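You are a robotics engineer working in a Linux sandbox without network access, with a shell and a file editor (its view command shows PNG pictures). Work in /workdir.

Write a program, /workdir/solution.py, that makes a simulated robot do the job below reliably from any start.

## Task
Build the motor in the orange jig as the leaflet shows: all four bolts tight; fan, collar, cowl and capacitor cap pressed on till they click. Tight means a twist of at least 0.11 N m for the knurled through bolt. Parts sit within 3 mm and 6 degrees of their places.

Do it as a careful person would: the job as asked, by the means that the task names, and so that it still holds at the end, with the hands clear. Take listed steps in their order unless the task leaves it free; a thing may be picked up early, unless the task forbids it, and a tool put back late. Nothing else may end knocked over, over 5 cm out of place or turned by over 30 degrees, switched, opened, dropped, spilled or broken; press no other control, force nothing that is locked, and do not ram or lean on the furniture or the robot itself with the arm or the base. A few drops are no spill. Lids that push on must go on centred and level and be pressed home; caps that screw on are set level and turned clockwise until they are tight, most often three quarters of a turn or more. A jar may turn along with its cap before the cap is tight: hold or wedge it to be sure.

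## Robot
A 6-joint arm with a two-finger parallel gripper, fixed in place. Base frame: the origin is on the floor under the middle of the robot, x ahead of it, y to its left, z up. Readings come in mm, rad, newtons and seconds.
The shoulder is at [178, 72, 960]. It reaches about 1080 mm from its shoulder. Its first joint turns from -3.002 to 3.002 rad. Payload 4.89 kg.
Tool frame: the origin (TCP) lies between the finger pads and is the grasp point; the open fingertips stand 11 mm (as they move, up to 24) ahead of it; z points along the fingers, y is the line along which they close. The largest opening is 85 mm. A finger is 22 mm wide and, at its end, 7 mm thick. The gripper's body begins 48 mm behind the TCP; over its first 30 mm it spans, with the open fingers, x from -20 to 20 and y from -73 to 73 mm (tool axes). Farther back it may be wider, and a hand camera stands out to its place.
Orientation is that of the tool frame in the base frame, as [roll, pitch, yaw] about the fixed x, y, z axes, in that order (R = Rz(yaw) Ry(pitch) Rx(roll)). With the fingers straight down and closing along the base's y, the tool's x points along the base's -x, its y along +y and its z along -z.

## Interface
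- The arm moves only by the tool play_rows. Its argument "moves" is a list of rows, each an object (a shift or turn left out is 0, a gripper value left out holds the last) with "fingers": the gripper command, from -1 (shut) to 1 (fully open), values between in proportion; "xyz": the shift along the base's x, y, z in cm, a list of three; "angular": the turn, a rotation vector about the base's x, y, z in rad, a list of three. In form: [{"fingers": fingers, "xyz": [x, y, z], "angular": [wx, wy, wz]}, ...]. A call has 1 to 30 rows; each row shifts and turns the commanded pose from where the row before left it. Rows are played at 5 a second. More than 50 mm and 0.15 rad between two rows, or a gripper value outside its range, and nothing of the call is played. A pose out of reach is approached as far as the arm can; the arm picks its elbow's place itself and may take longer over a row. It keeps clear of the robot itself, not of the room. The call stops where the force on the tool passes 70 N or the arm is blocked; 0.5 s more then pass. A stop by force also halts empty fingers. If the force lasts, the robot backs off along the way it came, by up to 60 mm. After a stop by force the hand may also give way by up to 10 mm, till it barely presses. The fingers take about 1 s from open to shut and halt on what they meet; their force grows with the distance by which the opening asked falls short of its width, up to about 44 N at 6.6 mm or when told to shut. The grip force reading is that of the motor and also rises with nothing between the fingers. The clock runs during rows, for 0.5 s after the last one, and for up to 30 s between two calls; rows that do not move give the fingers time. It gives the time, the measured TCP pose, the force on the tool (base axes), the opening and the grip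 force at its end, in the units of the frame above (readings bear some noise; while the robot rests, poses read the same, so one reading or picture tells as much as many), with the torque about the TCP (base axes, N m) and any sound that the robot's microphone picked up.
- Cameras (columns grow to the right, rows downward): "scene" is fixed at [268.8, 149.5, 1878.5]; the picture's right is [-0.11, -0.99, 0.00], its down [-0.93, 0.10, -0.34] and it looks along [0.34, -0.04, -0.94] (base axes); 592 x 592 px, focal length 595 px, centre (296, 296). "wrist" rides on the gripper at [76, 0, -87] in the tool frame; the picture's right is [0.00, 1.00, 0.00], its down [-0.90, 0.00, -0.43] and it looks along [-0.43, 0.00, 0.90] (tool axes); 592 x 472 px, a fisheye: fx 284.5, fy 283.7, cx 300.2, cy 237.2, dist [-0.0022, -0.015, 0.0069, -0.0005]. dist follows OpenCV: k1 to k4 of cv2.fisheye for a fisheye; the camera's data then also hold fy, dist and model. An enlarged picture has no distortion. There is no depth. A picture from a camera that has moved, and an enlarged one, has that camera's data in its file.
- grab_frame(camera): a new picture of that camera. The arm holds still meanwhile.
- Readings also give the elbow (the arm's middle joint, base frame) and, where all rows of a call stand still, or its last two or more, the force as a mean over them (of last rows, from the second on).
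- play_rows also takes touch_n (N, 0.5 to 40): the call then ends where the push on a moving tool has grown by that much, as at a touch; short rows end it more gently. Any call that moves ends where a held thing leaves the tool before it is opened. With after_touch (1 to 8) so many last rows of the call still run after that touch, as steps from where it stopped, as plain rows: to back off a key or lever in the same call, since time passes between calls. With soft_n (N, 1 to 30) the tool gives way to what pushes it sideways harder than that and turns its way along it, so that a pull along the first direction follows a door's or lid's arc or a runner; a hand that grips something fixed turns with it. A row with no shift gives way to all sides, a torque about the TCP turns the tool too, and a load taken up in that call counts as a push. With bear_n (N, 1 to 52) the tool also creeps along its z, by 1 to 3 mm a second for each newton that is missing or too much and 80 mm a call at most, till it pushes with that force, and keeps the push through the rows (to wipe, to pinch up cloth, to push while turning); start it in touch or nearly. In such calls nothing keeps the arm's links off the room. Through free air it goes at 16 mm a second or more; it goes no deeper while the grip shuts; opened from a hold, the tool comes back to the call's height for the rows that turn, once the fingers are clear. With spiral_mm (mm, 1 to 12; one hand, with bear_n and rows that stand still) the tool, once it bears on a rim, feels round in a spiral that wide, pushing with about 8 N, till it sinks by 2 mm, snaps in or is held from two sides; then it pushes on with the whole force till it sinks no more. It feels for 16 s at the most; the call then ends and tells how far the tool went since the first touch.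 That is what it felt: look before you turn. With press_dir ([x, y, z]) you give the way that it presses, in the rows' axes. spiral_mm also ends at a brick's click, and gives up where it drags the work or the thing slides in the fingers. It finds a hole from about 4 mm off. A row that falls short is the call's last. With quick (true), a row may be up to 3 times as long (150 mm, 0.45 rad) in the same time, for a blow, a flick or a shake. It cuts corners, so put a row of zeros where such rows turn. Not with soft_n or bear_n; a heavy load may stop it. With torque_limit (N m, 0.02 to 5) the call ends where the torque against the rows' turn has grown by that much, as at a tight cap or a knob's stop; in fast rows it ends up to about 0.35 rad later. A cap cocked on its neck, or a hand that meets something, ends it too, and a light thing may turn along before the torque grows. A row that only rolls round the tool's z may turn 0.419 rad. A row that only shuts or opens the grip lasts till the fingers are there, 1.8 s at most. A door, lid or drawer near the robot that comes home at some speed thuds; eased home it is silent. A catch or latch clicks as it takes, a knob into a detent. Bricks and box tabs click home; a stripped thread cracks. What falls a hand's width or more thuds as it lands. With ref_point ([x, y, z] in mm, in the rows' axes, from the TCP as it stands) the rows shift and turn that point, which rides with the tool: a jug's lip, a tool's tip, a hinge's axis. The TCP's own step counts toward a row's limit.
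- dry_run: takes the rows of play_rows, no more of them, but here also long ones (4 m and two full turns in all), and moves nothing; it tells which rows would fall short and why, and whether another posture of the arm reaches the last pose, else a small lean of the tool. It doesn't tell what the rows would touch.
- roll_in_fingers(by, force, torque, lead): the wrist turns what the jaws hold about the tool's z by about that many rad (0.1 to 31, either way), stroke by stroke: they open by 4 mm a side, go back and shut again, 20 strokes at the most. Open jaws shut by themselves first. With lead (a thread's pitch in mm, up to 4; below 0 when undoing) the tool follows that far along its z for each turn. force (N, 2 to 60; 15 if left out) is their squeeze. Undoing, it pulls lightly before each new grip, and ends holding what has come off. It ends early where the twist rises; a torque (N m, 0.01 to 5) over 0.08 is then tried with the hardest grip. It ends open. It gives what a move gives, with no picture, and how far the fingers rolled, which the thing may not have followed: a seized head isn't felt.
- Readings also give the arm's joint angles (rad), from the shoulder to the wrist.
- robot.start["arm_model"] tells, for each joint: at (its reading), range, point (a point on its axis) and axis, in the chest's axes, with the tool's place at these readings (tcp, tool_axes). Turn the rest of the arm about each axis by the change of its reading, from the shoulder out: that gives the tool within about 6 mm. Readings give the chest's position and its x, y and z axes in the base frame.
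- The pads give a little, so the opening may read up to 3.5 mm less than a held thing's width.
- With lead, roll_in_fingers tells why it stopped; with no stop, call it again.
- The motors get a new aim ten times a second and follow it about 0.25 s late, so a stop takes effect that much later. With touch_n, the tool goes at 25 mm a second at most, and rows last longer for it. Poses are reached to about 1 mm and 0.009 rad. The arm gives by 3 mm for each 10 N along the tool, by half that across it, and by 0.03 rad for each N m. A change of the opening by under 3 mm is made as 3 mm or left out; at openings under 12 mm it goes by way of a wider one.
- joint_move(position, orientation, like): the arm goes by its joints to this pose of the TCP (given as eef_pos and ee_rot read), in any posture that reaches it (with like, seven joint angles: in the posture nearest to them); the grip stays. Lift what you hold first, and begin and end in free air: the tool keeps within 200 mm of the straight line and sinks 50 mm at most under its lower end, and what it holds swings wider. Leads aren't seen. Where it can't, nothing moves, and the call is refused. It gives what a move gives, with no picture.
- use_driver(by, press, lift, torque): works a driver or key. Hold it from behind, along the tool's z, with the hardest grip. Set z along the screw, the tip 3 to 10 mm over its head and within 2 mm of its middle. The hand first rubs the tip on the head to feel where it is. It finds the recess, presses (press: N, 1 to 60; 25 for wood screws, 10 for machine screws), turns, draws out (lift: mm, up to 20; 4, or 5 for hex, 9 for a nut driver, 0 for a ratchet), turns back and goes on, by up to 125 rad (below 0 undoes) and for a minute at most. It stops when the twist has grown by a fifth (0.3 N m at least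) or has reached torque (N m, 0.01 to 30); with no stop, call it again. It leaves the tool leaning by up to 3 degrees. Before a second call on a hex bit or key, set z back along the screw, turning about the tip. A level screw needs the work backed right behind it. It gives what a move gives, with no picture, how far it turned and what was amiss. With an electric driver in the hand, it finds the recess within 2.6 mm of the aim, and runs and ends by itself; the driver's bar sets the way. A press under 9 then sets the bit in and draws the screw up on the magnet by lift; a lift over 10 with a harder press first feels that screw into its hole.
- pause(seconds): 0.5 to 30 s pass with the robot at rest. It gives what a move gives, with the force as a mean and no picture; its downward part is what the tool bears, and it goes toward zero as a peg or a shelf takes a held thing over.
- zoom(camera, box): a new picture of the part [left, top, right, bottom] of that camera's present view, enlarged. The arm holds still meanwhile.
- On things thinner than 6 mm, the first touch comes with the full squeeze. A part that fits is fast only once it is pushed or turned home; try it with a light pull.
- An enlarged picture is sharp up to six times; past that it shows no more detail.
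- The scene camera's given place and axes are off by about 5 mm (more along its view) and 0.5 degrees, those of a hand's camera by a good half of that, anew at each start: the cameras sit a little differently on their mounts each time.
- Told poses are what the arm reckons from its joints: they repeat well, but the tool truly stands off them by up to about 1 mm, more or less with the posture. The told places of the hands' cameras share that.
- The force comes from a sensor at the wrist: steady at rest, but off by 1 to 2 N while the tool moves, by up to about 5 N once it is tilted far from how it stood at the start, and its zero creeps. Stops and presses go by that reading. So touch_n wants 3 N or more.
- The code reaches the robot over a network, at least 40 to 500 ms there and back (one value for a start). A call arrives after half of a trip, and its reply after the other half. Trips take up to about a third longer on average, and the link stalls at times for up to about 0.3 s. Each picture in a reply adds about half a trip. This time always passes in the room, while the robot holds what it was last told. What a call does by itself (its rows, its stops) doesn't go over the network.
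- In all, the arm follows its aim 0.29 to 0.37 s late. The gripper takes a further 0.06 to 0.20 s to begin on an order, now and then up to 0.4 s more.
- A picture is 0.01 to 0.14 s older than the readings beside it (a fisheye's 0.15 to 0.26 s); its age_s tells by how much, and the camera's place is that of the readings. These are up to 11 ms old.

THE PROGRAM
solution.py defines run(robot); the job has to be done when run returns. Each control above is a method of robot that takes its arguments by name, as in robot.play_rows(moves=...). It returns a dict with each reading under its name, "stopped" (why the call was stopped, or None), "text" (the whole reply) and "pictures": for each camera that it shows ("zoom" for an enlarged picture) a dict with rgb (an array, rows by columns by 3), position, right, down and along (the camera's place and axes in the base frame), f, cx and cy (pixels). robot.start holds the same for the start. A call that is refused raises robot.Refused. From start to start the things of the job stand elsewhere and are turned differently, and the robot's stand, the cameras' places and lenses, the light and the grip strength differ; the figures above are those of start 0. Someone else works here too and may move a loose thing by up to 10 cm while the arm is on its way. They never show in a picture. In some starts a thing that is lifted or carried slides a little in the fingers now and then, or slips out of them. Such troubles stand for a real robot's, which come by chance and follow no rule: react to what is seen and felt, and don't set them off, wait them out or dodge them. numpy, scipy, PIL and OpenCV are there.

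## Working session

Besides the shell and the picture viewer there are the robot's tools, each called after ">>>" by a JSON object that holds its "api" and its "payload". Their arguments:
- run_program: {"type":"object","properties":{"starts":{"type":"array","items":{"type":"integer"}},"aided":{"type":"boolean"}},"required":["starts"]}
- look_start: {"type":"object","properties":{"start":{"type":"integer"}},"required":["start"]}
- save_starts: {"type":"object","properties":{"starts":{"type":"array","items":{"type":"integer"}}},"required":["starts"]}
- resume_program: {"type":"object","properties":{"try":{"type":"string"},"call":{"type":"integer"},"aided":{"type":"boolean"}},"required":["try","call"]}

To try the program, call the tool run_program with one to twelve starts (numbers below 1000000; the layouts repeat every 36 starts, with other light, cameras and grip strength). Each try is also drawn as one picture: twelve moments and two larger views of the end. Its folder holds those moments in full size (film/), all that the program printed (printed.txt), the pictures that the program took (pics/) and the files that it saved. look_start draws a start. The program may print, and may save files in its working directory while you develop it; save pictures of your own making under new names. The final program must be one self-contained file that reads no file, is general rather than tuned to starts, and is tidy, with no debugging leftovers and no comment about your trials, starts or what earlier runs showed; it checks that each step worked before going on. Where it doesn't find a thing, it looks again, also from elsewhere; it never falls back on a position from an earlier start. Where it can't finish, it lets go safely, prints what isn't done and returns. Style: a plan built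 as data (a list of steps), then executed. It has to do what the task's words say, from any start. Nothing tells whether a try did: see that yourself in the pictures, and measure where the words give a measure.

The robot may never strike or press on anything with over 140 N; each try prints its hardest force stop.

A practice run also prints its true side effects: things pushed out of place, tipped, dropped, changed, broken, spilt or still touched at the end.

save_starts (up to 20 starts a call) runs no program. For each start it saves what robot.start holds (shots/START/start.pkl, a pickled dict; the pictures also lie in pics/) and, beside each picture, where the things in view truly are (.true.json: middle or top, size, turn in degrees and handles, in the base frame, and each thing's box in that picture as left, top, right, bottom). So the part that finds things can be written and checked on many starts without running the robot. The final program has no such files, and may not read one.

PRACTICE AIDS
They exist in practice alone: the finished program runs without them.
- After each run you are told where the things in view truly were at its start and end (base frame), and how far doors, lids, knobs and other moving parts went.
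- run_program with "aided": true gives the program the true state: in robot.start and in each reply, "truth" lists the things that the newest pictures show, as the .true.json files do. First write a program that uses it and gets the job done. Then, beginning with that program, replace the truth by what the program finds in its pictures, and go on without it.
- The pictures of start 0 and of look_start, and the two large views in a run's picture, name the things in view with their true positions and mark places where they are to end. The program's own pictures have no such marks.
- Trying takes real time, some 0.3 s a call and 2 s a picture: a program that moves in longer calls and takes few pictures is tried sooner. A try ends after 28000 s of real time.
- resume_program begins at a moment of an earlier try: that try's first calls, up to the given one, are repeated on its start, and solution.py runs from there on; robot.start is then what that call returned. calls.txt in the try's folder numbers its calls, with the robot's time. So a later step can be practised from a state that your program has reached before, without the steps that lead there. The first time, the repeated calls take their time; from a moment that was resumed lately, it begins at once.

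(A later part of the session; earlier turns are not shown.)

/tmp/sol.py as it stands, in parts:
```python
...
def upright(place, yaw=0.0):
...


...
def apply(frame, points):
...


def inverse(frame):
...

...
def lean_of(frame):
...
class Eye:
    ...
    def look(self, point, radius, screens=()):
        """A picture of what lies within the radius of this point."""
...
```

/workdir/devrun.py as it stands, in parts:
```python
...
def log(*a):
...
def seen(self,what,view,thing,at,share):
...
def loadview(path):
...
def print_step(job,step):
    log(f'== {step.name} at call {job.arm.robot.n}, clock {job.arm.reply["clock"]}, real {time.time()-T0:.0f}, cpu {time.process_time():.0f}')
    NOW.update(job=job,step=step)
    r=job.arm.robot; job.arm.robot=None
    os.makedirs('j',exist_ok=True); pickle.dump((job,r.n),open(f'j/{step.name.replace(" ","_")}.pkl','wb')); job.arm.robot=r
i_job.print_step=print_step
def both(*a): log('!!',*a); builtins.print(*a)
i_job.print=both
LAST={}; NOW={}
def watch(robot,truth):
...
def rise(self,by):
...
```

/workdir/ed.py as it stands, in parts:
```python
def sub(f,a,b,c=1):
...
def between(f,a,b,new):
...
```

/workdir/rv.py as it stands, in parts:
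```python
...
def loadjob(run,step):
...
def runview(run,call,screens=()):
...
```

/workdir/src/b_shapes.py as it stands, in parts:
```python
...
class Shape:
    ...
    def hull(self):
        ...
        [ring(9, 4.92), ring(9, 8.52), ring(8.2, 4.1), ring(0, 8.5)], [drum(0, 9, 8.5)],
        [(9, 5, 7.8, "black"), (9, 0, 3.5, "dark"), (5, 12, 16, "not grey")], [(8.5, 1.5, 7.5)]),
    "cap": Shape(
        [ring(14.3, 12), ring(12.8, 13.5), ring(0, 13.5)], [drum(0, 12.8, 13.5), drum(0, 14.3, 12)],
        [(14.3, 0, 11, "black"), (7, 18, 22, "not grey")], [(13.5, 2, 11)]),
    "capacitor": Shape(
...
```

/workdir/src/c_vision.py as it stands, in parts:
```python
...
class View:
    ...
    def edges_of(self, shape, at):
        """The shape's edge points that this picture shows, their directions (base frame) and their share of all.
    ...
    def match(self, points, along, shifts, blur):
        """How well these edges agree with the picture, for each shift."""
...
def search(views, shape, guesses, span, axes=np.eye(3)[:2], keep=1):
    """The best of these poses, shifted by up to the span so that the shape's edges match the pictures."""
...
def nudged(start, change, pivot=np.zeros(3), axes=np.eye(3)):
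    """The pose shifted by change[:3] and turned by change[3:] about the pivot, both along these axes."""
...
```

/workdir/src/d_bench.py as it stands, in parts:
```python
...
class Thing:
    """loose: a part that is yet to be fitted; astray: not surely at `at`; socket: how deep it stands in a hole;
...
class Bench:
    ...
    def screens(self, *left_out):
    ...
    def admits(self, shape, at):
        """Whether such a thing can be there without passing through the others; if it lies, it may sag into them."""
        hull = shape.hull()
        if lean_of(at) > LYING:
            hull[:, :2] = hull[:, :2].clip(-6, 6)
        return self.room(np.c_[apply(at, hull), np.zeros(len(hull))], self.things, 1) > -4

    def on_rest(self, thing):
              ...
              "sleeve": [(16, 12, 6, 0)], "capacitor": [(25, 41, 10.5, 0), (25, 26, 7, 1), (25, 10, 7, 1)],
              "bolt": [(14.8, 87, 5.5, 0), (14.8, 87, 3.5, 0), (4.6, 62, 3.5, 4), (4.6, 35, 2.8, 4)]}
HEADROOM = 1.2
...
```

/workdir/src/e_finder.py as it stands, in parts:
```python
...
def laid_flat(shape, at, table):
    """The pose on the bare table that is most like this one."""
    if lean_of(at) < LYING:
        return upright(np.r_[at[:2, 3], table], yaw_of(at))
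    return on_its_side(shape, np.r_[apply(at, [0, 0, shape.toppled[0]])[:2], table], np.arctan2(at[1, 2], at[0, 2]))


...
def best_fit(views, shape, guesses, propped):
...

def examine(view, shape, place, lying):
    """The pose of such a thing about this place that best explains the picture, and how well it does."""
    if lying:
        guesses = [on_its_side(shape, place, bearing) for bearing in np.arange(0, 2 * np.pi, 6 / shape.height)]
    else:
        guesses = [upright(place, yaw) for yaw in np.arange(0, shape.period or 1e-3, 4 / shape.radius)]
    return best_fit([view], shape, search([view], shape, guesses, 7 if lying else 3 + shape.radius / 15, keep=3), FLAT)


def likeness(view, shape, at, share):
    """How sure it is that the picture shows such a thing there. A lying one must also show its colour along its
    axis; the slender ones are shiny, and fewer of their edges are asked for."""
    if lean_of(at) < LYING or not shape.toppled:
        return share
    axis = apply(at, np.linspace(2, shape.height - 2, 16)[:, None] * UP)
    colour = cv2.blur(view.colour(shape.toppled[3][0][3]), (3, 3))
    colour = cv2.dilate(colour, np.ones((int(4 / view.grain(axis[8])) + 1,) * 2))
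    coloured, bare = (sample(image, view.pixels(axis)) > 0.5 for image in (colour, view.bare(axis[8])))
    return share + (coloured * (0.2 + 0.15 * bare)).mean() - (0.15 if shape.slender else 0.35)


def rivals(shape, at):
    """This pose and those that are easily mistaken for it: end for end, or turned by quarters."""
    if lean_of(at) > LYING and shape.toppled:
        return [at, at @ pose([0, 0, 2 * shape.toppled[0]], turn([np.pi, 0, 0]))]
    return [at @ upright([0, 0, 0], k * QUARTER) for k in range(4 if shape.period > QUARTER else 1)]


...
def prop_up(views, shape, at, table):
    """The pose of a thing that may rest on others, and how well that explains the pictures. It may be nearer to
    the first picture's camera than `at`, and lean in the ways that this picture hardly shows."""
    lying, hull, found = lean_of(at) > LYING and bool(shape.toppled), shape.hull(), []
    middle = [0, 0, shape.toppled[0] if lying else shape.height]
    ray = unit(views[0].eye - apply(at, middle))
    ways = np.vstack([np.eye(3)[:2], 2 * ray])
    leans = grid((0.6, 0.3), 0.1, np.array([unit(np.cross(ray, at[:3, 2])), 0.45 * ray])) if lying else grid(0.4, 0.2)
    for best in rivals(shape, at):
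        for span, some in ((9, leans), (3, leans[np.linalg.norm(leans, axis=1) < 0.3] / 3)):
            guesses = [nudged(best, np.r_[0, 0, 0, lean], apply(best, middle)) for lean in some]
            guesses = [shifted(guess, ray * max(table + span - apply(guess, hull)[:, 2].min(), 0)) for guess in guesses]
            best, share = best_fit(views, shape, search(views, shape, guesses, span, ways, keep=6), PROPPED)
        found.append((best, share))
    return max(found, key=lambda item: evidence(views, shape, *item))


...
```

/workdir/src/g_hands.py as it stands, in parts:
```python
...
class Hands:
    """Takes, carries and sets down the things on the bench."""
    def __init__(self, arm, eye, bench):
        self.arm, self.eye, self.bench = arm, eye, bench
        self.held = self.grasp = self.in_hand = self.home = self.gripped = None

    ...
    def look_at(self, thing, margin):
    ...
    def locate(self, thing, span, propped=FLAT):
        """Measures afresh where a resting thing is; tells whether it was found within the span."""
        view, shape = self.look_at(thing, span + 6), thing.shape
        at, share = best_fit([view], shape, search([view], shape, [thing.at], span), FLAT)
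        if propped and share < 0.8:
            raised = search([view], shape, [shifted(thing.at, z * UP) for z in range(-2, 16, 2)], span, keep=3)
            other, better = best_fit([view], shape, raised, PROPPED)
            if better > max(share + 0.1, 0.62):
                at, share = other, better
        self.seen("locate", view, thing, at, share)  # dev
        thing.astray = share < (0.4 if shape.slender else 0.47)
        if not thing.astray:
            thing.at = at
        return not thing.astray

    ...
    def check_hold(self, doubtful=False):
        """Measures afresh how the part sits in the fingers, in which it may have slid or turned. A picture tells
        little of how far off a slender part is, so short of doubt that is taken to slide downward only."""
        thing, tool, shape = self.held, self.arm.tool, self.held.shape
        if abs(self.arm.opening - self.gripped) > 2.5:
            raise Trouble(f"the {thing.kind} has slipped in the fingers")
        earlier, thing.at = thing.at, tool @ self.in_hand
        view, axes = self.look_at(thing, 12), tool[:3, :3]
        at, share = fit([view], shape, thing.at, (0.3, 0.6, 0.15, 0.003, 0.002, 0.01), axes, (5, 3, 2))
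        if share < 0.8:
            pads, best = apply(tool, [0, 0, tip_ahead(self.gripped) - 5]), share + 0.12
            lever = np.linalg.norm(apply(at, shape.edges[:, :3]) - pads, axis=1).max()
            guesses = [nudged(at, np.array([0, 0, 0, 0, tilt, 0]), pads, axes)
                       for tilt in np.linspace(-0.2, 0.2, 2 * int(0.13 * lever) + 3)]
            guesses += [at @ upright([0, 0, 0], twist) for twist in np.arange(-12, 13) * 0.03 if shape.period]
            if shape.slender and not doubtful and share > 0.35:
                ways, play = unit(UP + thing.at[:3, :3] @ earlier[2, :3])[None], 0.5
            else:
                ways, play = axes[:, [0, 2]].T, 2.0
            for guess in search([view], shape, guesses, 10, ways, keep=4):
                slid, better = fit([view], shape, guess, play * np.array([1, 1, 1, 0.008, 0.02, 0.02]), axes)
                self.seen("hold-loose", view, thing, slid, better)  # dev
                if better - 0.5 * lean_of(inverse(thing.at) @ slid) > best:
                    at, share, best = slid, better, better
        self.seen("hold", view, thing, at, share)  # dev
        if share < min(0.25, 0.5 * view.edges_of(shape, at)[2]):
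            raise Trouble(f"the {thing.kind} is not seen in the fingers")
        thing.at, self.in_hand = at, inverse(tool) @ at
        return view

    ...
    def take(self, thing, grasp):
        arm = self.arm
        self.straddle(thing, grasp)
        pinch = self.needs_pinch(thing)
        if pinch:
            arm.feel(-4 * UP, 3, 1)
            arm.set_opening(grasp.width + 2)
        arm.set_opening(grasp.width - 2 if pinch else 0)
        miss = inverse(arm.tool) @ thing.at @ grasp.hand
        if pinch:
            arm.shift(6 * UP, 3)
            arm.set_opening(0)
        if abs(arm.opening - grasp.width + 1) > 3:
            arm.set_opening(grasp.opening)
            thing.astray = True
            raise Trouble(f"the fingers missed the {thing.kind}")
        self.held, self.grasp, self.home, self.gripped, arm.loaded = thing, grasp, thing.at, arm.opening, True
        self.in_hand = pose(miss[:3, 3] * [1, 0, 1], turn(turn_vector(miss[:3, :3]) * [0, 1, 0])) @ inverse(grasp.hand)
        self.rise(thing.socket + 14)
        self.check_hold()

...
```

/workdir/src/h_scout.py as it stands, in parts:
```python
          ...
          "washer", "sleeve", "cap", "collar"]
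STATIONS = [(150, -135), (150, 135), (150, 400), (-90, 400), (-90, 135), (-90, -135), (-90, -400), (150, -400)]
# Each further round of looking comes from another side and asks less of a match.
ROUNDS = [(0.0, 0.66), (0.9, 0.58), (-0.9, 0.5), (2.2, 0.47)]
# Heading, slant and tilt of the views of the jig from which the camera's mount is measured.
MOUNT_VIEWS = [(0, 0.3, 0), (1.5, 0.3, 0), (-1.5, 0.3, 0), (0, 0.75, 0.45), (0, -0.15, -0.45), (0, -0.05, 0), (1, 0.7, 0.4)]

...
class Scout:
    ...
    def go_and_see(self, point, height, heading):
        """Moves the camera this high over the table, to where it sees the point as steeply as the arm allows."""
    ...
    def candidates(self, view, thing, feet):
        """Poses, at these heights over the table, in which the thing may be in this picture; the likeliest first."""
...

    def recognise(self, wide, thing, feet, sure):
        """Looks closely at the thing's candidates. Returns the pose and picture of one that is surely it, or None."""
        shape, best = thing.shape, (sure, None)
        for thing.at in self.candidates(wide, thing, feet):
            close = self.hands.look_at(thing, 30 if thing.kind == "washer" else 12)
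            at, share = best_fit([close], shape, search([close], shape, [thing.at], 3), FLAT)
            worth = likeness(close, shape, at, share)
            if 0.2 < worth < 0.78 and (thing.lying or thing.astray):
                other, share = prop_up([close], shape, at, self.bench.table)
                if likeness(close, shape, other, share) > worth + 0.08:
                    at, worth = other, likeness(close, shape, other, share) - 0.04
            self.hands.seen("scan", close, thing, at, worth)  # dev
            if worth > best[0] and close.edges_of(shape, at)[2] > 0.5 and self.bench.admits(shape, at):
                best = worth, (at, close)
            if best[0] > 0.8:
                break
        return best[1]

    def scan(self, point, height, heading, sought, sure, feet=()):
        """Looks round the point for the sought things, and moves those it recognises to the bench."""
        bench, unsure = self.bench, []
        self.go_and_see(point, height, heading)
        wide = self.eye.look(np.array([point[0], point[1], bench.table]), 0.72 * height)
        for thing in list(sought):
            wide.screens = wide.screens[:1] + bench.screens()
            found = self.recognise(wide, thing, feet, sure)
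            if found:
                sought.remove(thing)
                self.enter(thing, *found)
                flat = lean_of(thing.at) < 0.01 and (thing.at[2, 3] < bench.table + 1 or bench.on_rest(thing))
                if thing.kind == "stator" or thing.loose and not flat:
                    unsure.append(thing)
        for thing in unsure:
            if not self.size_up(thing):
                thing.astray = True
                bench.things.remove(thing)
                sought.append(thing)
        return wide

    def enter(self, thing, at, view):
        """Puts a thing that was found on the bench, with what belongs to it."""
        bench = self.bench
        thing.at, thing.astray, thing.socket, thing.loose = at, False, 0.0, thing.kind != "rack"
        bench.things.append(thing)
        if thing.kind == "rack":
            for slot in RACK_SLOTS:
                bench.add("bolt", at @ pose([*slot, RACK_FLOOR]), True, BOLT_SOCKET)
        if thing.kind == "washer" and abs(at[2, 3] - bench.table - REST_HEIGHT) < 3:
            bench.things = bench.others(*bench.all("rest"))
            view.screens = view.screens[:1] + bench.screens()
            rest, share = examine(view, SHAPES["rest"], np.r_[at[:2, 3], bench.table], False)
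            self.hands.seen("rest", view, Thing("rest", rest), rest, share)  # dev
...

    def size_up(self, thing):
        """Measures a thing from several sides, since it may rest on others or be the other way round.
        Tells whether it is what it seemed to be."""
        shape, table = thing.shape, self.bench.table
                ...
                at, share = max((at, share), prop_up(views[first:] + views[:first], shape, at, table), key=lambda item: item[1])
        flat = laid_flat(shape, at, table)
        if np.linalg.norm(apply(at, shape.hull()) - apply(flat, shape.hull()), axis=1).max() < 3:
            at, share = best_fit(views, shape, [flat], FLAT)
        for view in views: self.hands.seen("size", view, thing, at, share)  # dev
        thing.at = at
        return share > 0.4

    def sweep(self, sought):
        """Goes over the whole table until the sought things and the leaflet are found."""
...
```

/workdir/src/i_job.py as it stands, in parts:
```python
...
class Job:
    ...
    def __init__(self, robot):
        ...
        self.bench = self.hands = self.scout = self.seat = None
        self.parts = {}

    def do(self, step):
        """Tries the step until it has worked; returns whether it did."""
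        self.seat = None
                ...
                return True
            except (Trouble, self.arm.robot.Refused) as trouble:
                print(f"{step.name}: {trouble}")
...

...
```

```bash
cd /workdir; cat ed.py; grep -n 'cap: \|lowered\|^!!\|^== capacitor' runs/039_start115/log.txt | awk -F: '$1>600' | tail -50 | cut -c1-170 | head -36; ls runs/039_start115/v runs/039_start113/v; grep -n 'hold.* capacitor\|^!!' runs/039_start113/log.txt | cut -c1-170
```

```text
def sub(f,a,b,c=1):
    f=f if '/' in f or '.' in f else __import__('glob').glob('/workdir/src/'+f+'_*.py')[0]
    s=open(f).read(); assert s.count(a)>=1,(f,a); open(f,'w').write(s.replace(a,b,c))
def between(f,a,b,new):
    f=f if '/' in f or '.' in f else __import__('glob').glob('/workdir/src/'+f+'_*.py')[0]
    s=open(f).read(); i=s.index(a); j=s.index(b,i) if b else len(s); open(f,'w').write(s[:i]+new+s[j:])
683:   #507 hold cap: moved [-0.03 -0.01 -0.03] [-0.1  0.1 -0.3] share 0.32 at [503.6 515.2 103.5] 
687:   lowered 4.31 [-1.22 -0.45] [-0.1 -0.2  2.3]
692:   lowered 9.78 [ 1.99 -0.66] [-0.6 -0.2  0.3]
699:   lowered 4.38 [-0.81  1.24] [-0.4 -1.   2. ]
700:   #521 hold-loose cap: moved [ 1.29 -0.72 -4.66] [9.6 7.6 0.3] share 0.38 at [503.6 514.9  98.7] 
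701:   #521 hold-loose cap: moved [  4.13  -3.79 -12.06] [3.5 3.5 0.1] share 0.34 at [506.4 511.8  91.3] 
702:   #521 hold-loose cap: moved [-0.74  0.97  0.57] [3.8 2.7 0.6] share 0.46 at [501.6 516.6 103.9] 
703:   #521 hold-loose cap: moved [ 1.77 -1.51 -5.01] [ 3.3  3.4 -0. ] share 0.32 at [504.1 514.1  98.4] 
704:   #521 hold cap: moved [-0.04  0.02  0.15] [-0.   0.  -0.1] share 0.40 at [502.3 515.6 103.5] 
710:   lowered 4.65 [ 0.09 -1.61] [-0.4  0.3  1.7]
714:   lowered 4.83 [1.22 0.93] [-0.9 -1.   1.5]
720:   lowered 4.53 [-1.3  0.4] [ 0.2 -0.3  2.1]
721:   #535 hold-loose cap: moved [ 0.52 -0.13 -3.01] [8.3 7.8 0.1] share 0.42 at [502.3 514.6 100.5] 
722:   #535 hold-loose cap: moved [-0.86  0.65  0.19] [ 4.1  5.  -0.4] share 0.38 at [500.9 515.4 103.7] 
723:   #535 hold-loose cap: moved [-0.83  0.68  0.02] [ 5.   5.4 -0. ] share 0.36 at [501.  515.4 103.5] 
724:   #535 hold-loose cap: moved [ 1.54 -1.06 -3.77] [2.7 1.  1.1] share 0.28 at [503.3 513.7  99.8] 
725:   #535 hold cap: moved [-0.   -0.02 -0.05] [-0.   0.1 -0.1] share 0.32 at [501.8 514.7 103.5] 
729:   lowered 4.49 [-0.38 -1.58] [-0.3 -0.5  1.4]
733:   lowered 8.69 [0.4 2.5] [-0.5 -0.5 -0.1]
737:   lowered 4.39 [-1.71 -0.9 ] [ 0.  -0.2  1.1]
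738:   #545 hold-loose cap: moved [ 0.65 -0.21 -3.24] [8.4 7.8 0.2] share 0.42 at [502.1 513.3 100.2] 
739:   #545 hold-loose cap: moved [-0.95  0.66  0.41] [ 3.6  4.9 -0.3] share 0.38 at [500.5 514.1 103.8] 
740:   #545 hold-loose cap: moved [-0.83  0.56  0.31] [ 3.2  4.4 -0.4] share 0.40 at [500.6 514.  103.7] 
741:   #545 hold-loose cap: moved [ 2.   -1.63 -4.62] [0.5 0.4 0.1] share 0.28 at [503.4 511.8  98.8] 
742:   #545 hold cap: moved [-0.01 -0.01  0.01] [-0.1  0.1 -0.2] share 0.32 at [501.4 513.4 103.4] 
746:   lowered 9.21 [ 1.59 -2.11] [-0.4  0.   0.5]
748:!! capacitor cap: the cap does not go in
752:   #553 hold-loose cap: moved [-0.86 -0.56 -0.14] [-3.9  5.9  0. ] share 0.57 at [558.7 494.4  43.4] 
753:   #553 hold-loose cap: moved [ 0.29  0.24 -1.79] [-2.8  3.5 -0.4] share 0.50 at [559.8 495.2  41.7] 
754:   #553 hold-loose cap: moved [-0.96 -0.38 -0.6 ] [-5.   9.6  0.3] share 0.45 at [558.6 494.5  42.9] 
755:   #553 hold-loose cap: moved [0.23 0.23 0.16] [ 2.4 -3.2  0.4] share 0.36 at [559.7 495.2  43.7] 
756:   #553 hold cap: moved [-0.86 -0.56 -0.14] [-3.9  5.9  0. ] share 0.57 at [558.7 494.4  43.4] 
759:   lowered 3.11 [-0.1   0.11] [0.4 0.5 0.5]
764:   #561 scan cap: moved [-0.53  0.3  -0.03] [-0.  0.  0.] share 0.91 at [560.4 496.4  -0. ] 
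767:   #563 locate cap: moved [-0.17 -0.41 -0.3 ] [-0.  0.  0.] share 0.85 at [560.2 496.   -0.3] 
769:   #565 locate cap: moved [0.07 0.12 0.18] [-0.   0.1 -0. ] share 0.82 at [560.3 496.1  -0.2] 
runs/039_start113/v:
038_size.pkl
118_locate.pkl
134_locate.pkl
324_hold.pkl
370_hold.pkl
374_hold.pkl
390_hold.pkl
420_locate.pkl

runs/039_start115/v:
044_size.pkl
141_locate.pkl
143_locate.pkl
154_locate.pkl
169_locate.pkl
177_hold.pkl
209_hold.pkl
377_hold.pkl
379_hold.pkl
384_hold.pkl
396_hold.pkl
407_hold.pkl
431_locate.pkl
488_hold.pkl
490_hold.pkl
493_hold.pkl
507_hold.pkl
521_hold.pkl
535_hold.pkl
545_hold.pkl
553_hold.pkl
569_hold.pkl
586_locate.pkl
468:   #370 hold-loose capacitor: moved [1.36 1.62 0.02] [ 0.9 -0.  -0.7] share 0.29 at [712.8 424.3  14. ] 
469:   #370 hold-loose capacitor: moved [ 1.3   1.53 -0.17] [-0.   1.2 -0.6] share 0.27 at [712.8 424.2  13.8] 
470:   #370 hold-loose capacitor: moved [1.21 1.46 0.55] [ 1.3 -0.8 -0.6] share 0.27 at [712.7 424.2  14.6] 
471:   #370 hold-loose capacitor: moved [ 2.14  1.43 -1.42] [-1.2  2.4 -0.1] share 0.25 at [713.6 424.1  12.6] 
472:   #370 hold capacitor: moved [0.08 0.23 0.09] [-0.  0.  0.] share 0.18 at [711.5 422.9  14.1] ERR [-1.5  1.  -0.9] tilt 2
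473:!! capacitor: the capacitor is not seen in the fingers
477:   #374 hold-loose capacitor: moved [ 1.56  1.75 -0.38] [ 1.1  0.2 -1. ] share 0.33 at [713.2 425.3  43.2] 
478:   #374 hold-loose capacitor: moved [ 1.19  1.54 -0.08] [ 0.1  1.3 -0.8] share 0.31 at [712.8 425.1  43.5] 
479:   #374 hold-loose capacitor: moved [1.04 1.51 0.6 ] [ 1.4 -0.5 -0.9] share 0.31 at [712.7 425.1  44.2] 
480:   #374 hold-loose capacitor: moved [ 0.75  1.02 -0.03] [-0.5  1.7 -0.5] share 0.26 at [712.4 424.6  43.6] 
481:   #374 hold capacitor: moved [ 1.56  1.75 -0.38] [ 1.1  0.2 -1. ] share 0.33 at [713.2 425.3  43.2] ERR [ 0.2  1.9 -1.8] tilt 2
498:   #390 hold-loose capacitor: moved [0.63 1.15 0.06] [ 1.3  0.1 -1.2] share 0.32 at [711.  423.2  14. ] 
499:   #390 hold-loose capacitor: moved [0.2  0.83 1.07] [ 1.6 -0.9 -0.9] share 0.29 at [710.6 422.9  15. ] 
500:   #390 hold-loose capacitor: moved [ 2.62  1.58 -2.08] [-0.5  1.2 -0.3] share 0.21 at [713.  423.6  11.9] 
501:   #390 hold-loose capacitor: moved [-0.05  0.66  1.73] [ 2.2 -1.7 -0.9] share 0.33 at [710.3 422.7  15.7] 
502:   #390 hold capacitor: moved [0.63 1.15 0.06] [ 1.3  0.1 -1.2] share 0.32 at [711.  423.2  14. ] ERR [ 0.1  1.5 -1. ] tilt 2
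504:   #392 hold-loose capacitor: moved [ 0.95 -1.02  0.22] [-1.2 -0.2 -0.9] share 0.75 at [575.6 515.   89.9] 
505:   #392 hold-loose capacitor: moved [ 1.09 -1.16  0.26] [-1.3 -0.3 -0.9] share 0.75 at [575.7 514.9  90. ] 
506:   #392 hold-loose capacitor: moved [ 0.56 -0.61  0.98] [-0.2  0.7 -0.8] share 0.60 at [575.2 515.4  90.7] 
507:   #392 hold-loose capacitor: moved [ 1.35 -1.43 -0.77] [-2.3 -1.4 -1. ] share 0.60 at [576.  514.6  88.9] 
508:   #392 hold capacitor: moved [ 0.95 -1.02  0.22] [-1.2 -0.2 -0.9] share 0.75 at [575.6 515.   89.9] ERR [-0.6  1.5 -1.1] tilt 1
555:!! The motor is built.
```

```bash
cd /workdir; python3 mont.py /tmp/m.png 3 0.8 runs/039_start113/o_370_hold_capacitor_*.jpg runs/039_start113/o_390_hold_capacitor_*.jpg runs/039_start113/o_392_hold_capacitor_*.jpg runs/039_start115/o_488_hold*.jpg runs/039_start115/o_490_hold*.jpg runs/039_start115/o_507_hold*.jpg; sed -n 455,467p runs/039_start113/log.txt | cut -c1-170;  grep -n '#48[0-9] \|#49[0-3] ' runs/039_start115/log.txt | cut -c1-170
```

```text
      #360 1123s play_  [529.5 558.9 938.9] F [-1.0, 0.8, 0.0] w 11.2  
      #361 1125s play_  [529.2 559.  964.3] F [-0.8, 0.8, -0.6] w 11.2  
   #362 locate cowl: moved [0.53 0.73 0.21] [-0.  -0.  -0.3] share 0.95 at [530.1 559.9 113. ] ERR [-0.9  0.9 -0.7] tilt 0
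   FINAL [0.53 0.73 0.21]
== capacitor at call 362, clock 1124.9, real 2538, cpu 69
   grasp capacitor 0.25 0 25
      #363 1130s play_  [695.7 413.9 871.5] F [0.4, 0.3, 0.6] w 33.9  
   #364 locate capacitor: moved [-0.38  0.33  0.11] [ 0. -0.  0.] share 0.85 at [711.9 423.6   0.1] ERR [-0.1  0.6  0.1] tilt 0
      #365 1132s play_  [703.  418.6 828.5] F [-0.3, 0.3, 0.8] w 33.9  
   #366 locate capacitor: moved [-0.39 -0.28 -0.18] [-0.1 -0.   0. ] share 0.80 at [711.5 423.3  -0.1] ERR [-0.6  0.4 -0.1] tilt 0
      #367 1134s play_ {'touch_n': 7} [709.3 421.7 802.1] F [-0.5, 0.9, 0.7] w 33.9  
      #368 1136s play_  [709.4 421.7 802.4] F [-0.2, 0.1, 0.7] w 25.3  
      #369 1137s play_  [709.1 421.6 816.5] F [-0.2, -0.7, -0.5] w 25.3  
636:   #480 locate cap: moved [-0.06  0.44 -0.1 ] [-0.  0. -0.] share 0.87 at [559.1 494.9  -0.2] 
637:      #481 1308s play_  [564.5 498.2 789.1] F [0.0, 0.1, 0.3] w 37.2  
638:   #482 locate cap: moved [ 0.09 -0.29  0.03] [-0.  0. -0.] share 0.80 at [559.2 494.6  -0.2] 
639:      #483 1309s play_  [566.2 498.9 789.1] F [-0.5, 0.3, 0.0] w 37.2  
640:      #484 1311s play_  [565.4 497.8 788.9] F [0.0, 0.8, 0.1] w 37.2  
641:      #485 1312s play_ {'touch_n': 7} [561.4 495.1 769.3] F [0.1, 0.2, 0.6] w 37.2  
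642:      #486 1314s play_  [561.4 495.3 769.3] F [0.1, 0.5, 0.8] w 26.8  
643:      #487 1315s play_  [561.5 495.3 783.3] F [-0.1, 0.4, -0.5] w 26.8  
644:   #488 hold-loose cap: moved [-1.08 -0.29  2.96] [-0.1 -0.2 -0.1] share 0.54 at [558.5 493.9  16.8] 
645:   #488 hold-loose cap: moved [-2.07 -0.95  3.57] [-1.5  2.7  0.1] share 0.53 at [557.5 493.2  17.4] 
646:   #488 hold-loose cap: moved [-1.24 -0.44  1.06] [-5.2 10.   0.2] share 0.43 at [558.3 493.7  14.9] 
647:   #488 hold-loose cap: moved [-1.24 -0.5   1.36] [-4.4  7.7  0.1] share 0.43 at [558.3 493.6  15.2] 
648:   #488 hold cap: moved [-1.08 -0.29  2.96] [-0.1 -0.2 -0.1] share 0.54 at [558.5 493.9  16.8] 
649:      #489 1321s play_  [505.1 511.5 888.4] F [-0.8, -0.3, 0.3] w 26.5  
650:   #490 hold-loose cap: moved [-0.28  0.45 -0.27] [2.3 1.2 0.5] share 0.57 at [502.7 514.6 121.6] 
651:   #490 hold-loose cap: moved [ 1.93 -2.08 -3.59] [-3.6 -2.8 -0.7] share 0.36 at [504.9 512.1 118.3] 
652:   #490 hold-loose cap: moved [-0.02 -0.35 -1.01] [-0.2  1.6 -1.3] share 0.54 at [502.9 513.8 120.9] 
653:   #490 hold-loose cap: moved [-1.25  0.72  0.92] [ 3.9  4.8 -0.4] share 0.28 at [501.7 514.9 122.8] 
654:   #490 hold cap: moved [-0.02 -0.18  0.01] [-0.1  0.1 -0.3] share 0.44 at [502.9 514.  121.9] 
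655:      #491 1322s play_  [504.9 511.6 878.6] F [-0.1, -0.6, 0.1] w 26.5  
656:      #492 1324s play_ {'touch_n': 6} [505.1 512.2 869.9] F [-0.6, -0.2, 1.5] w 26.5 {'stopped in row 6': "the force on the tool changed by as much as was asked; the 
658:   #493 hold-loose cap: moved [-0.31  0.33 -1.21] [6.4 5.3 0.3] share 0.30 at [502.8 515.  102.2] 
659:   #493 hold-loose cap: moved [ 1.54 -1.22 -5.8 ] [ 9.4  8.3 -0. ] share 0.44 at [504.6 513.4  97.6] 
660:   #493 hold-loose cap: moved [ 1.34 -1.34 -4.41] [3.6 3.3 0.1] share 0.24 at [504.4 513.3  99. ] 
661:   #493 hold-loose cap: moved [-0.79  0.31  0.1 ] [ 1.8  3.7 -1.2] share 0.36 at [502.3 515.  103.5] 
662:   #493 hold cap: moved [-0.17 -0.    0.03] [-0.1  0.1 -0.2] share 0.28 at [502.9 514.6 103.4] 
```

View /tmp/m.png

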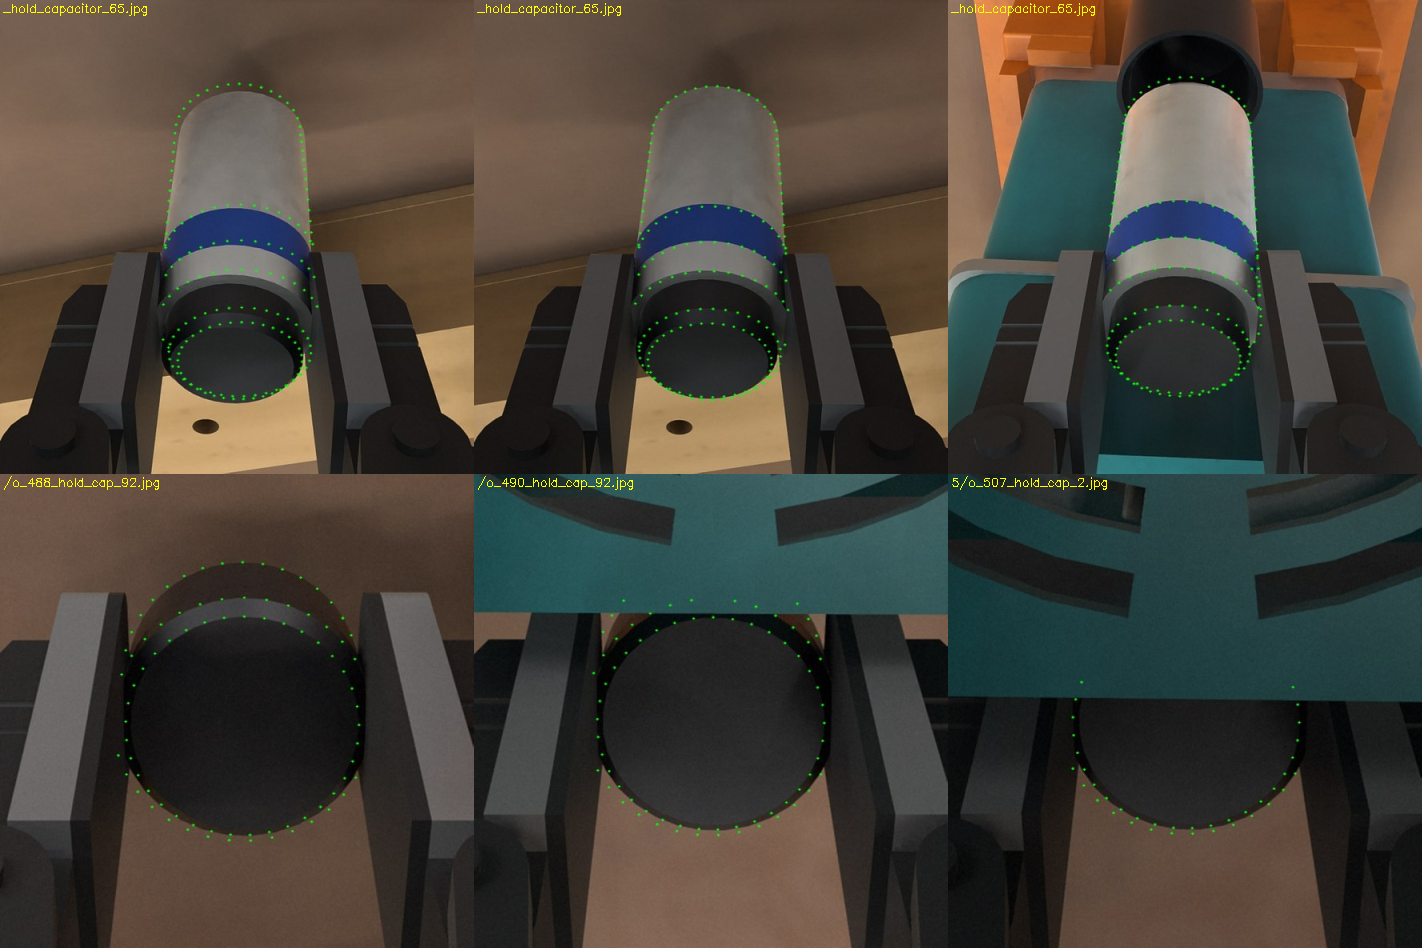

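```bash
cd /workdir; cp -r src old/src_ctx8_start; cat > /tmp/p.py <<'EOF'
import sys; sys.path.insert(0,'/workdir')
from ed import *
# lying collar and cap
sub('b','''[(9, 5, 7.8, "black"), (9, 0, 3.5, "dark"), (5, 12, 16, "not grey")], [(8.5, 1.5, 7.5)]),''',
'''[(9, 5, 7.8, "black"), (9, 0, 3.5, "dark"), (5, 12, 16, "not grey")], [(8.5, 1.5, 7.5)],
        toppled=(4.5, 8.5, 0.0, [(8.5, 0, 4, "black"), (8.5, 13, 17, "not grey")])),''')
sub('b','''[(14.3, 0, 11, "black"), (7, 18, 22, "not grey")], [(13.5, 2, 11)]),''',
'''[(14.3, 0, 11, "black"), (7, 18, 22, "not grey")], [(13.5, 2, 11)],
        toppled=(7, 13.5, 0.0, [(13.5, 0, 6.5, "black"), (13.5, 19, 23, "not grey")])),''')
sub('d','''              "bolt": [(14.8, 87, 5.5, 0)''','''              "collar": [(17, 4, 7, 0), (17, 5.5, 6, 1)], "cap": [(27, 5, 10, 0), (27, 7.5, 8, 1)],
              "bolt": [(14.8, 87, 5.5, 0)''')
sub('d','''        hull = shape.hull()
        if lean_of(at) > LYING:
            hull[:, :2] = hull[:, :2].clip(-6, 6)
''','''        hull = shape.hull()
        if lean_of(at) > LYING:
            hull[:, :2] = hull[:, :2].clip(-6, 6)
''')
# leans beyond LYING only for shapes that can lie
sub('e','''        found.append((best, share))
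    return max(found''','''        found.append((best, share) if shape.toppled or lean_of(best) < LYING else (at, 0.0))
    return max(found''')
sub('e','''    if lean_of(at) < LYING or not shape.toppled:
        return share''','''    if lean_of(at) < LYING:
        return share''')
sub('e','''    if lean_of(at) > LYING and shape.toppled:''','''    if lean_of(at) > LYING:''')
sub('e','''lean_of(at) > LYING and bool(shape.toppled), shape.hull(), []''','''lean_of(at) > LYING, shape.hull(), []''')
# doubtful finds
sub('h','''STATIONS = [''','''TWINS = {"front shield": "rear shield", "rear shield": "front shield"}
STATIONS = [''')
between('h','    def recognise(','    def enter(','''    def recognise(self, wide, thing, feet, sure):
        """Looks closely at the thing's candidates. Returns how well the best one matches, its pose and its
        picture; these two are None if there is none that matches better than `sure`."""
        shape, best = thing.shape, (sure, None, None)
        for thing.at in self.candidates(wide, thing, feet):
            close = self.hands.look_at(thing, 30 if thing.kind == "washer" else 12)
            at, share = fit_near([close], shape, thing.at, 3)
            worth = likeness(close, shape, at, share)
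            if thing.kind in TWINS and fit_near([close], SHAPES[TWINS[thing.kind]], at, 4)[1] > share:
                continue
            if 0.2 < worth < CERTAIN and (thing.lying or thing.astray):
                other, share = prop_up([close], shape, at, self.bench.table)
                if likeness(close, shape, other, share) > worth + 0.08:
                    at, worth = other, likeness(close, shape, other, share) - 0.04
            self.hands.seen("scan", close, thing, at, worth)  # dev
            if worth > best[0] and close.edges_of(shape, at)[2] > 0.5 and self.bench.admits(shape, at):
                best = worth, at, close
            if best[0] > CERTAIN:
                break
        return best

    def scan(self, point, height, heading, sought, sure, feet=()):
        """Looks round the point for the sought things, and moves those it recognises to the bench."""
        bench, unsure = self.bench, {}
        self.go_and_see(point, height, heading)
        wide = self.eye.look(np.array([point[0], point[1], bench.table]), 0.72 * height)
        for thing in list(sought):
            wide.screens = wide.screens[:1] + bench.screens()
            worth, at, close = self.recognise(wide, thing, feet, sure)
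            if close:
                sought.remove(thing)
                self.enter(thing, at, close)
                flat = lean_of(at) < 0.01 and (at[2, 3] < bench.table + 1 or bench.on_rest(thing))
                if thing.kind == "stator" or thing.loose and not (flat and worth > CERTAIN):
                    unsure[thing] = max(sure - 0.12, 0.4) if flat else 0.4
        for thing, enough in unsure.items():
            if self.size_up(thing) < enough:
                thing.astray = True
                bench.things.remove(thing)
                sought.append(thing)
        return wide

''')
sub('h','''ROUNDS = [(0.0, 0.66), (0.9, 0.58), (-0.9, 0.5), (2.2, 0.47)]
''','''ROUNDS = [(0.0, 0.66), (0.9, 0.58), (-0.9, 0.5), (2.2, 0.47)]
CERTAIN = 0.79
''')
sub('h','''        Tells whether it is what it seemed to be."""''','''        Returns how well it matches."""''')
sub('h','''        return share > 0.4

    def sweep''','''        return share

    def sweep''')
sub('e','''def examine(view''','''def fit_near(views, shape, at, span):
    """The best pose within the span of this one and at its level, and how well it explains the pictures."""
    return best_fit(views, shape, search(views, shape, [at], span), FLAT)


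def examine(view''')
sub('g','''best_fit([view], shape, search([view], shape, [thing.at], span), FLAT)''','''fit_near([view], shape, thing.at, span)''')
# in-hand search
sub('g','''            guesses += [at @ upright([0, 0, 0], twist)''','''            guesses += [nudged(at, np.array([0, 0, 0, tilt, 0, 0]), pads, axes) for tilt in (-0.04, -0.02, 0.02, 0.04)]
            guesses += [at @ upright([0, 0, 0], twist)''')
sub('g','''                if better - 0.5 * lean_of(inverse(thing.at) @ slid) > best:
                    at, share, best = slid, better, better''','''                risen = (apply(slid @ inverse(tool @ self.as_taken), pads) - pads)[2]
                worth = better - 0.5 * lean_of(inverse(thing.at) @ slid) - 0.08 * max(risen - 0.5, 0)
                if worth > best:
                    at, share, best = slid, better, worth''')
sub('g','''        self.rise(thing.socket + 14)
''','''        self.as_taken = self.in_hand
        self.rise(thing.socket + 14)
''')
sub('g','self.held = self.grasp = self.in_hand = self.home','self.held = self.grasp = self.in_hand = self.as_taken = self.home')
# mishaps in the sums count as troubles
sub('i','''        self.parts = {}

''','''        self.parts = {}
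        self.troubles = (Trouble, robot.Refused, ArithmeticError, LookupError, ValueError, cv2.error)

''')
sub('i','except (Trouble, self.arm.robot.Refused) as trouble','except self.troubles as trouble',2)
sub('devrun.py','''def both(*a): log('!!',*a); builtins.print(*a)''','''def both(*a):
    log('!!',*a); builtins.print(*a)
    if sys.exc_info()[1] is not None and not isinstance(sys.exc_info()[1],Trouble): log(traceback.format_exc()); log('!! CRASH caught')''')
sub('devrun.py','''    r=job.arm.robot; job.arm.robot=None
    os.makedirs('j',exist_ok=True); pickle.dump((job,r.n),open(f'j/{step.name.replace(" ","_")}.pkl','wb')); job.arm.robot=r''','''    r,tr=job.arm.robot,job.troubles; job.arm.robot=job.troubles=None
    os.makedirs('j',exist_ok=True); pickle.dump((job,r.n),open(f'j/{step.name.replace(" ","_")}.pkl','wb')); job.arm.robot,job.troubles=r,tr''')
EOF
python3 /tmp/p.py; cat > t31.py <<'EOF'
from rv import *
run='039_start127'
job=loadjob(run,'parts'); T=job.bench.table
for call,kind,p in ((20,'rear shield',(597.7,-49.4)),(93,'front shield',(599.5,110.8)),(98,'front shield',(600.5,110.7))):
    v=runview(run,call)
    at,s=examine(v,SHAPES[kind],np.r_[p,T],False)
    at,s=fit_near([v],SHAPES[kind],at,3)
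    print(call,kind,round(s,2),'twin',round(fit_near([v],SHAPES[TWINS[kind]],at,4)[1],2))
# true finds: twin must lose
import glob
out=[]
for d in sorted(glob.glob('runs/039_start*')):
    run=os.path.basename(d); T=loadjob(run,'parts').bench.table
    for l in open(d+'/log.txt'):
        if l.startswith('== room'): break
        m=re.match(r'\s+#(\d+) scan (\w+ shield): moved .* share (\S+) at \[(.*?)\] ERR \[(.*?)\]',l)
        if m and np.linalg.norm(np.array(m[5].split(),float))<8:
            v=runview(run,int(m[1])); p=np.array(m[4].split(),float)
            at,s=examine(v,SHAPES[m[2]],np.r_[p[:2],T],False); at,s=fit_near([v],SHAPES[m[2]],at,3)
            out.append((m[2][0],round(s,2),round(fit_near([v],SHAPES[TWINS[m[2]]],at,4)[1],2)))
print([(a,float(b),float(c)) for a,b,c in out])
EOF
python3 t31.py
```

```text
20 rear shield 0.67 twin 1.0
93 front shield 0.58 twin 0.99
98 front shield 0.52 twin 1.0
[('f', 0.99, 0.4), ('r', 0.98, 0.66), ('r', 0.85, 0.51), ('f', 0.93, 0.39), ('r', 0.89, 0.52), ('f', 0.12, 0.12), ('f', 0.94, 0.36), ('r', 0.98, 0.57), ('f', 0.95, 0.4), ('r', 0.88, 0.55), ('f', 0.97, 0.38), ('f', 0.99, 0.4), ('r', 0.98, 0.61), ('r', 0.9, 0.55), ('f', 0.94, 0.34), ('r', 0.77, 0.51), ('f', 0.9, 0.47), ('f', 1.0, 0.39), ('r', 0.93, 0.53), ('r', 0.92, 0.54), ('f', 0.92, 0.38), ('r', 0.86, 0.62), ('f', 0.94, 0.46)]
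```

```bash
cd /workdir; cat > /tmp/p.py <<'EOF'
import sys; sys.path.insert(0,'/workdir')
from ed import *
sub('h','''        flat = laid_flat(shape, at, table)
        if np.linalg.norm(apply(at, shape.hull()) - apply(flat, shape.hull()), axis=1).max() < 3:
            at, share = best_fit(views, shape, [flat], FLAT)
''','''        flat = laid_flat(shape, at, table + REST_HEIGHT * self.bench.on_rest(thing))
        settled, its_share = best_fit(views, shape, [flat], FLAT)
        if its_share > share - 0.03 or np.linalg.norm(apply(at, shape.hull()) - apply(flat, shape.hull()), axis=1).max() < 3:
            at, share = settled, its_share
''')
EOF
python3 /tmp/p.py; cat > t32.py <<'EOF'
"""offline check_hold on saved low-share views"""
from rv import *
import types
Hands.seen=lambda self,what,view,thing,at,share: setattr(self,'last',share)
for f in sorted(sum((glob.glob(f'runs/{r}_start*/v/*_hold.pkl') for r in sys.argv[1:]),[])):
    view,kind,at0,at,tool=loadview(f); d=f.split('/v/')[0]; n=int(f.split('/v/')[1][:3])
    L=open(d+'/log.txt').read().split('\n')
    i=next(k for k,l in enumerate(L) if l.startswith(f'   #{n} hold {kind}'))
    w=next(float(re.search(r' w (\S+)',l)[1]) for l in L[i::-1] if ' w ' in l and 'play' in l)
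    m=re.search(r'share (\S+) at .*?\](?: ERR \[(.*?)\])?',L[i]); err=np.array(m[2].split(),float) if m[2] else np.zeros(3)
    h=Hands(types.SimpleNamespace(tool=tool,opening=w),None,None); h.held=Thing(kind,at0); h.gripped=w; h.in_hand=h.as_taken=inverse(tool)@at0
    h.look_at=lambda t,m: view
    try: h.check_hold()
    except Trouble as t: print(t)
    c=[0,0,SHAPES[kind].height/2]; dd=apply(h.held.at,c)-apply(at,c)
    if np.linalg.norm(dd)>0.3: print(d[5:],n,kind,'share',m[1],'->',round(h.last,2),'err',err,'->',(err+dd).round(1))
EOF
python3 t32.py 039 038 037
```

```text
038_start74 304 bolt share 0.51 -> 0.67 err [-0.2  0.2  0.2] -> [ 0.1 -0.2 -3.3]
039_start111 318 bolt share 0.52 -> 0.66 err [-0.6 -3.7 -3.2] -> [-0.7 -4.6 -2.7]
the capacitor is not seen in the fingers
039_start113 390 capacitor share 0.32 -> 0.57 err [ 0.1  1.5 -1. ] -> [ 0.4  1.6 -1.4]
039_start115 177 sleeve share 0.29 -> 0.9 err [-0.4  0.4  0.9] -> [-0.8  0.7  1. ]
039_start115 209 washer share 0.48 -> 0.46 err [-1.3  0.8  1.7] -> [-0.3  0.9  0.4]
039_start115 377 collar share 0.48 -> 0.47 err [-4.  -0.9 -0.7] -> [-1.8 -0.4  0.7]
039_start115 488 cap share 0.54 -> 0.53 err [0. 0. 0.] -> [ 0.6  0.5 -2.5]
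039_start124 265 bolt share 0.34 -> 0.61 err [-0.4 -2.5  0.7] -> [ 3.9  3.  -7.4]
039_start124 279 bolt share 0.56 -> 0.38 err [2.7 1.6 1. ] -> [-0.5 -2.3 -0.4]
```

```bash
cd /workdir; cat > /tmp/p.py <<'EOF'
import sys; sys.path.insert(0,'/workdir')
from ed import *
sub('g','''            guesses += [nudged(at, np.array([0, 0, 0, tilt, 0, 0]), pads, axes) for tilt in (-0.04, -0.02, 0.02, 0.04)]
''','''            guesses += [nudged(at, np.array([0, 0, 0, tilt, 0, 0]), pads, axes)
                        for tilt in (-0.04, -0.02, 0.02, 0.04) if not shape.slender]
''')
EOF
python3 /tmp/p.py; python3 t32.py 039 038 037; grep -n '#26[3-9] \|#27[0-9] \|^== bolt' runs/039_start124/log.txt | cut -c1-190 | head -50
```

```text
038_start74 304 bolt share 0.51 -> 0.67 err [-0.2  0.2  0.2] -> [ 0.1 -0.2 -3.3]
039_start111 318 bolt share 0.52 -> 0.66 err [-0.6 -3.7 -3.2] -> [-0.7 -4.6 -2.7]
the capacitor is not seen in the fingers
039_start113 390 capacitor share 0.32 -> 0.57 err [ 0.1  1.5 -1. ] -> [ 0.4  1.6 -1.4]
039_start115 177 sleeve share 0.29 -> 0.9 err [-0.4  0.4  0.9] -> [-0.8  0.7  1. ]
039_start115 209 washer share 0.48 -> 0.46 err [-1.3  0.8  1.7] -> [-0.3  0.9  0.4]
039_start115 377 collar share 0.48 -> 0.47 err [-4.  -0.9 -0.7] -> [-1.8 -0.4  0.7]
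039_start115 488 cap share 0.54 -> 0.53 err [0. 0. 0.] -> [ 0.6  0.5 -2.5]
039_start124 279 bolt share 0.56 -> 0.38 err [2.7 1.6 1. ] -> [-0.5 -2.3 -0.4]
297:== bolt 1 at call 242, clock 465.6, real 677, cpu 88
319:== bolt 2 at call 256, clock 493.7, real 713, cpu 90
327:   #263 hold-loose bolt: moved [17.07 -3.86  2.1 ] [ -2.5 -11.3   0.5] share 0.52 at [850.2 438.4  55.4] 
328:   #263 hold-loose bolt: moved [15.82 -3.3   1.49] [ -2.1 -10.5   0.6] share 0.46 at [848.9 439.   54.8] 
329:   #263 hold-loose bolt: moved [ 9.64 -2.31  0.92] [-1.3 -6.2  0.2] share 0.35 at [842.8 440.   54.2] 
330:   #263 hold-loose bolt: moved [11.92 -2.79  1.37] [-1.7 -7.7  0.2] share 0.29 at [845.  439.5  54.7] 
331:   #263 hold bolt: moved [ 0.04  0.09 -0.02] [ 0.1 -0.1 -0. ] share 0.36 at [833.2 442.4  53.3] ERR [-1.9 -0.6 -0.1] tilt 3
332:      #264 510s play_  [600.8 605.7 980.3] F [0.0, -0.1, -0.7] w 15.1  
333:   #265 hold-loose bolt: moved [-2.58 -3.74 -3.34] [-3.9  3.2  0.3] share 0.37 at [597.8 601.9 129.7] 
334:   #265 hold-loose bolt: moved [-8.04 -9.09 -2.4 ] [-7.5  6.9  0.3] share 0.39 at [592.4 596.6 130.7] 
335:   #265 hold-loose bolt: moved [-8.35 -9.4  -0.41] [-6.9  6.2  0.4] share 0.38 at [592.1 596.3 132.7] 
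336:   #265 hold-loose bolt: moved [16.76 16.95 -5.96] [ 8.2 -8.1  0. ] share 0.41 at [617.2 622.6 127.1] 
337:   #265 hold bolt: moved [-0.03 -0.17  0.05] [-0.1  0.   0. ] share 0.34 at [600.4 605.5 133.1] ERR [-0.4 -2.5  0.7] tilt 3
338:   #265 mark rear shield: moved [-0.05 -0.47 -0.05] [-0.   0.  -0.1] share 0.87 at [601.  558.4 110. ] ERR [-0.  -0.6 -0. ] tilt 0
339:      #266 512s play_  [600.6 605.6 971.8] F [0.3, -0.4, -0.4] w 14.8  
340:      #267 514s play_ {'touch_n': 6} [600.8 605.8 965.3] F [-0.2, -0.1, 0.1] w 14.8 {'stopped in row 5': "the force on the tool changed by as much as was asked; the commanded pose now li
342:   #268 hold-loose bolt: moved [-4.96 -5.89  0.96] [-3.8  3.3  0.1] share 0.39 at [595.7 600.  119.1] 
343:   #268 hold-loose bolt: moved [-5.45 -6.41  2.72] [-4.1  3.4  0.2] share 0.31 at [595.2 599.5 120.8] 
344:   #268 hold-loose bolt: moved [-8.47 -9.23 12.12] [-6.1  5.7  0.1] share 0.36 at [592.2 596.7 130.2] 
345:   #268 hold-loose bolt: moved [-0.87 -1.42  2.26] [-0.7  0.5  0. ] share 0.34 at [599.8 604.5 120.4] 
346:   #268 hold bolt: moved [ 0.01 -0.36  0.01] [-0.1 -0.1  0. ] share 0.45 at [600.7 605.6 118.1] ERR [-1.2 -2.5 -0.3] tilt 3
347:      #269 516s play_  [600.8 605.7 971.1] F [0.2, 0.1, -0.2] w 14.8  
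348:      #270 517s play_  [601.7 605.1 972.2] F [-0.2, -0.1, -1.0] w 14.8  
349:      #271 519s play_ {'touch_n': 6} [601.1 604.7 965. ] F [0.5, -0.1, 0.1] w 14.8 {'stopped in row 5': "the force on the tool changed by as much as was asked; the commanded pose now lie
351:      #272 520s play_  [601.  604.5 971.9] F [0.2, -0.4, -1.2] w 14.8  
352:      #273 521s play_  [601.8 605.4 972.5] F [0.4, -0.4, -0.8] w 14.8  
353:      #274 522s play_  [600.6 605.6 972. ] F [0.0, 0.0, -0.5] w 14.8  
354:      #275 524s play_ {'touch_n': 6} [600.3 605.2 965.3] F [0.0, -0.2, 0.5] w 14.8 {'stopped in row 5': "the force on the tool changed by as much as was asked; the commanded pose now lie
356:      #276 525s play_  [600.6 605.2 971.9] F [-0.3, -0.6, -1.0] w 14.8  
357:      #277 526s play_  [602.5 606.1 971.7] F [-0.2, -0.3, -0.9] w 14.8  
358:      #278 528s play_ {'touch_n': 6} [602.7 606.  965.1] F [-0.3, -0.1, 0.2] w 14.8 {'stopped in row 5': "the force on the tool changed by as much as was asked; the commanded pose now li
360:   #279 hold-loose bolt: moved [-7.12 -6.25  2.85] [-4.3  4.6 -0.1] share 0.26 at [595.2 599.2 120.8] 
361:   #279 hold-loose bolt: moved [6.82 8.33 1.74] [ 5.2 -4.4  0.3] share 0.56 at [609.1 613.8 119.7] 
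362:   #279 hold-loose bolt: moved [-1.96 -1.46  1.93] [-1.1  1.2 -0. ] share 0.36 at [600.3 604.  119.9] 
363:   #279 hold-loose bolt: moved [-6.57 -5.84  1.39] [-4.   4.2 -0.1] share 0.34 at [595.7 599.6 119.3] 
364:   #279 hold bolt: moved [6.82 8.33 1.74] [ 5.2 -4.4  0.3] share 0.56 at [609.1 613.8 119.7] ERR [2.7 1.6 1. ] tilt 2
390:== bolt 3 at call 296, clock 554.2, real 832, cpu 93
416:== bolt 4 at call 310, clock 583.7, real 866, cpu 95
438:== bolt 1 tight at call 324, clock 612.3, real 901, cpu 97
446:== bolt 3 tight at call 331, clock 730.7, real 1290, cpu 97
454:== bolt 2 tight at call 338, clock 849.0, real 1699, cpu 98
462:== bolt 4 tight at call 345, clock 966.5, real 2114, cpu 98
```

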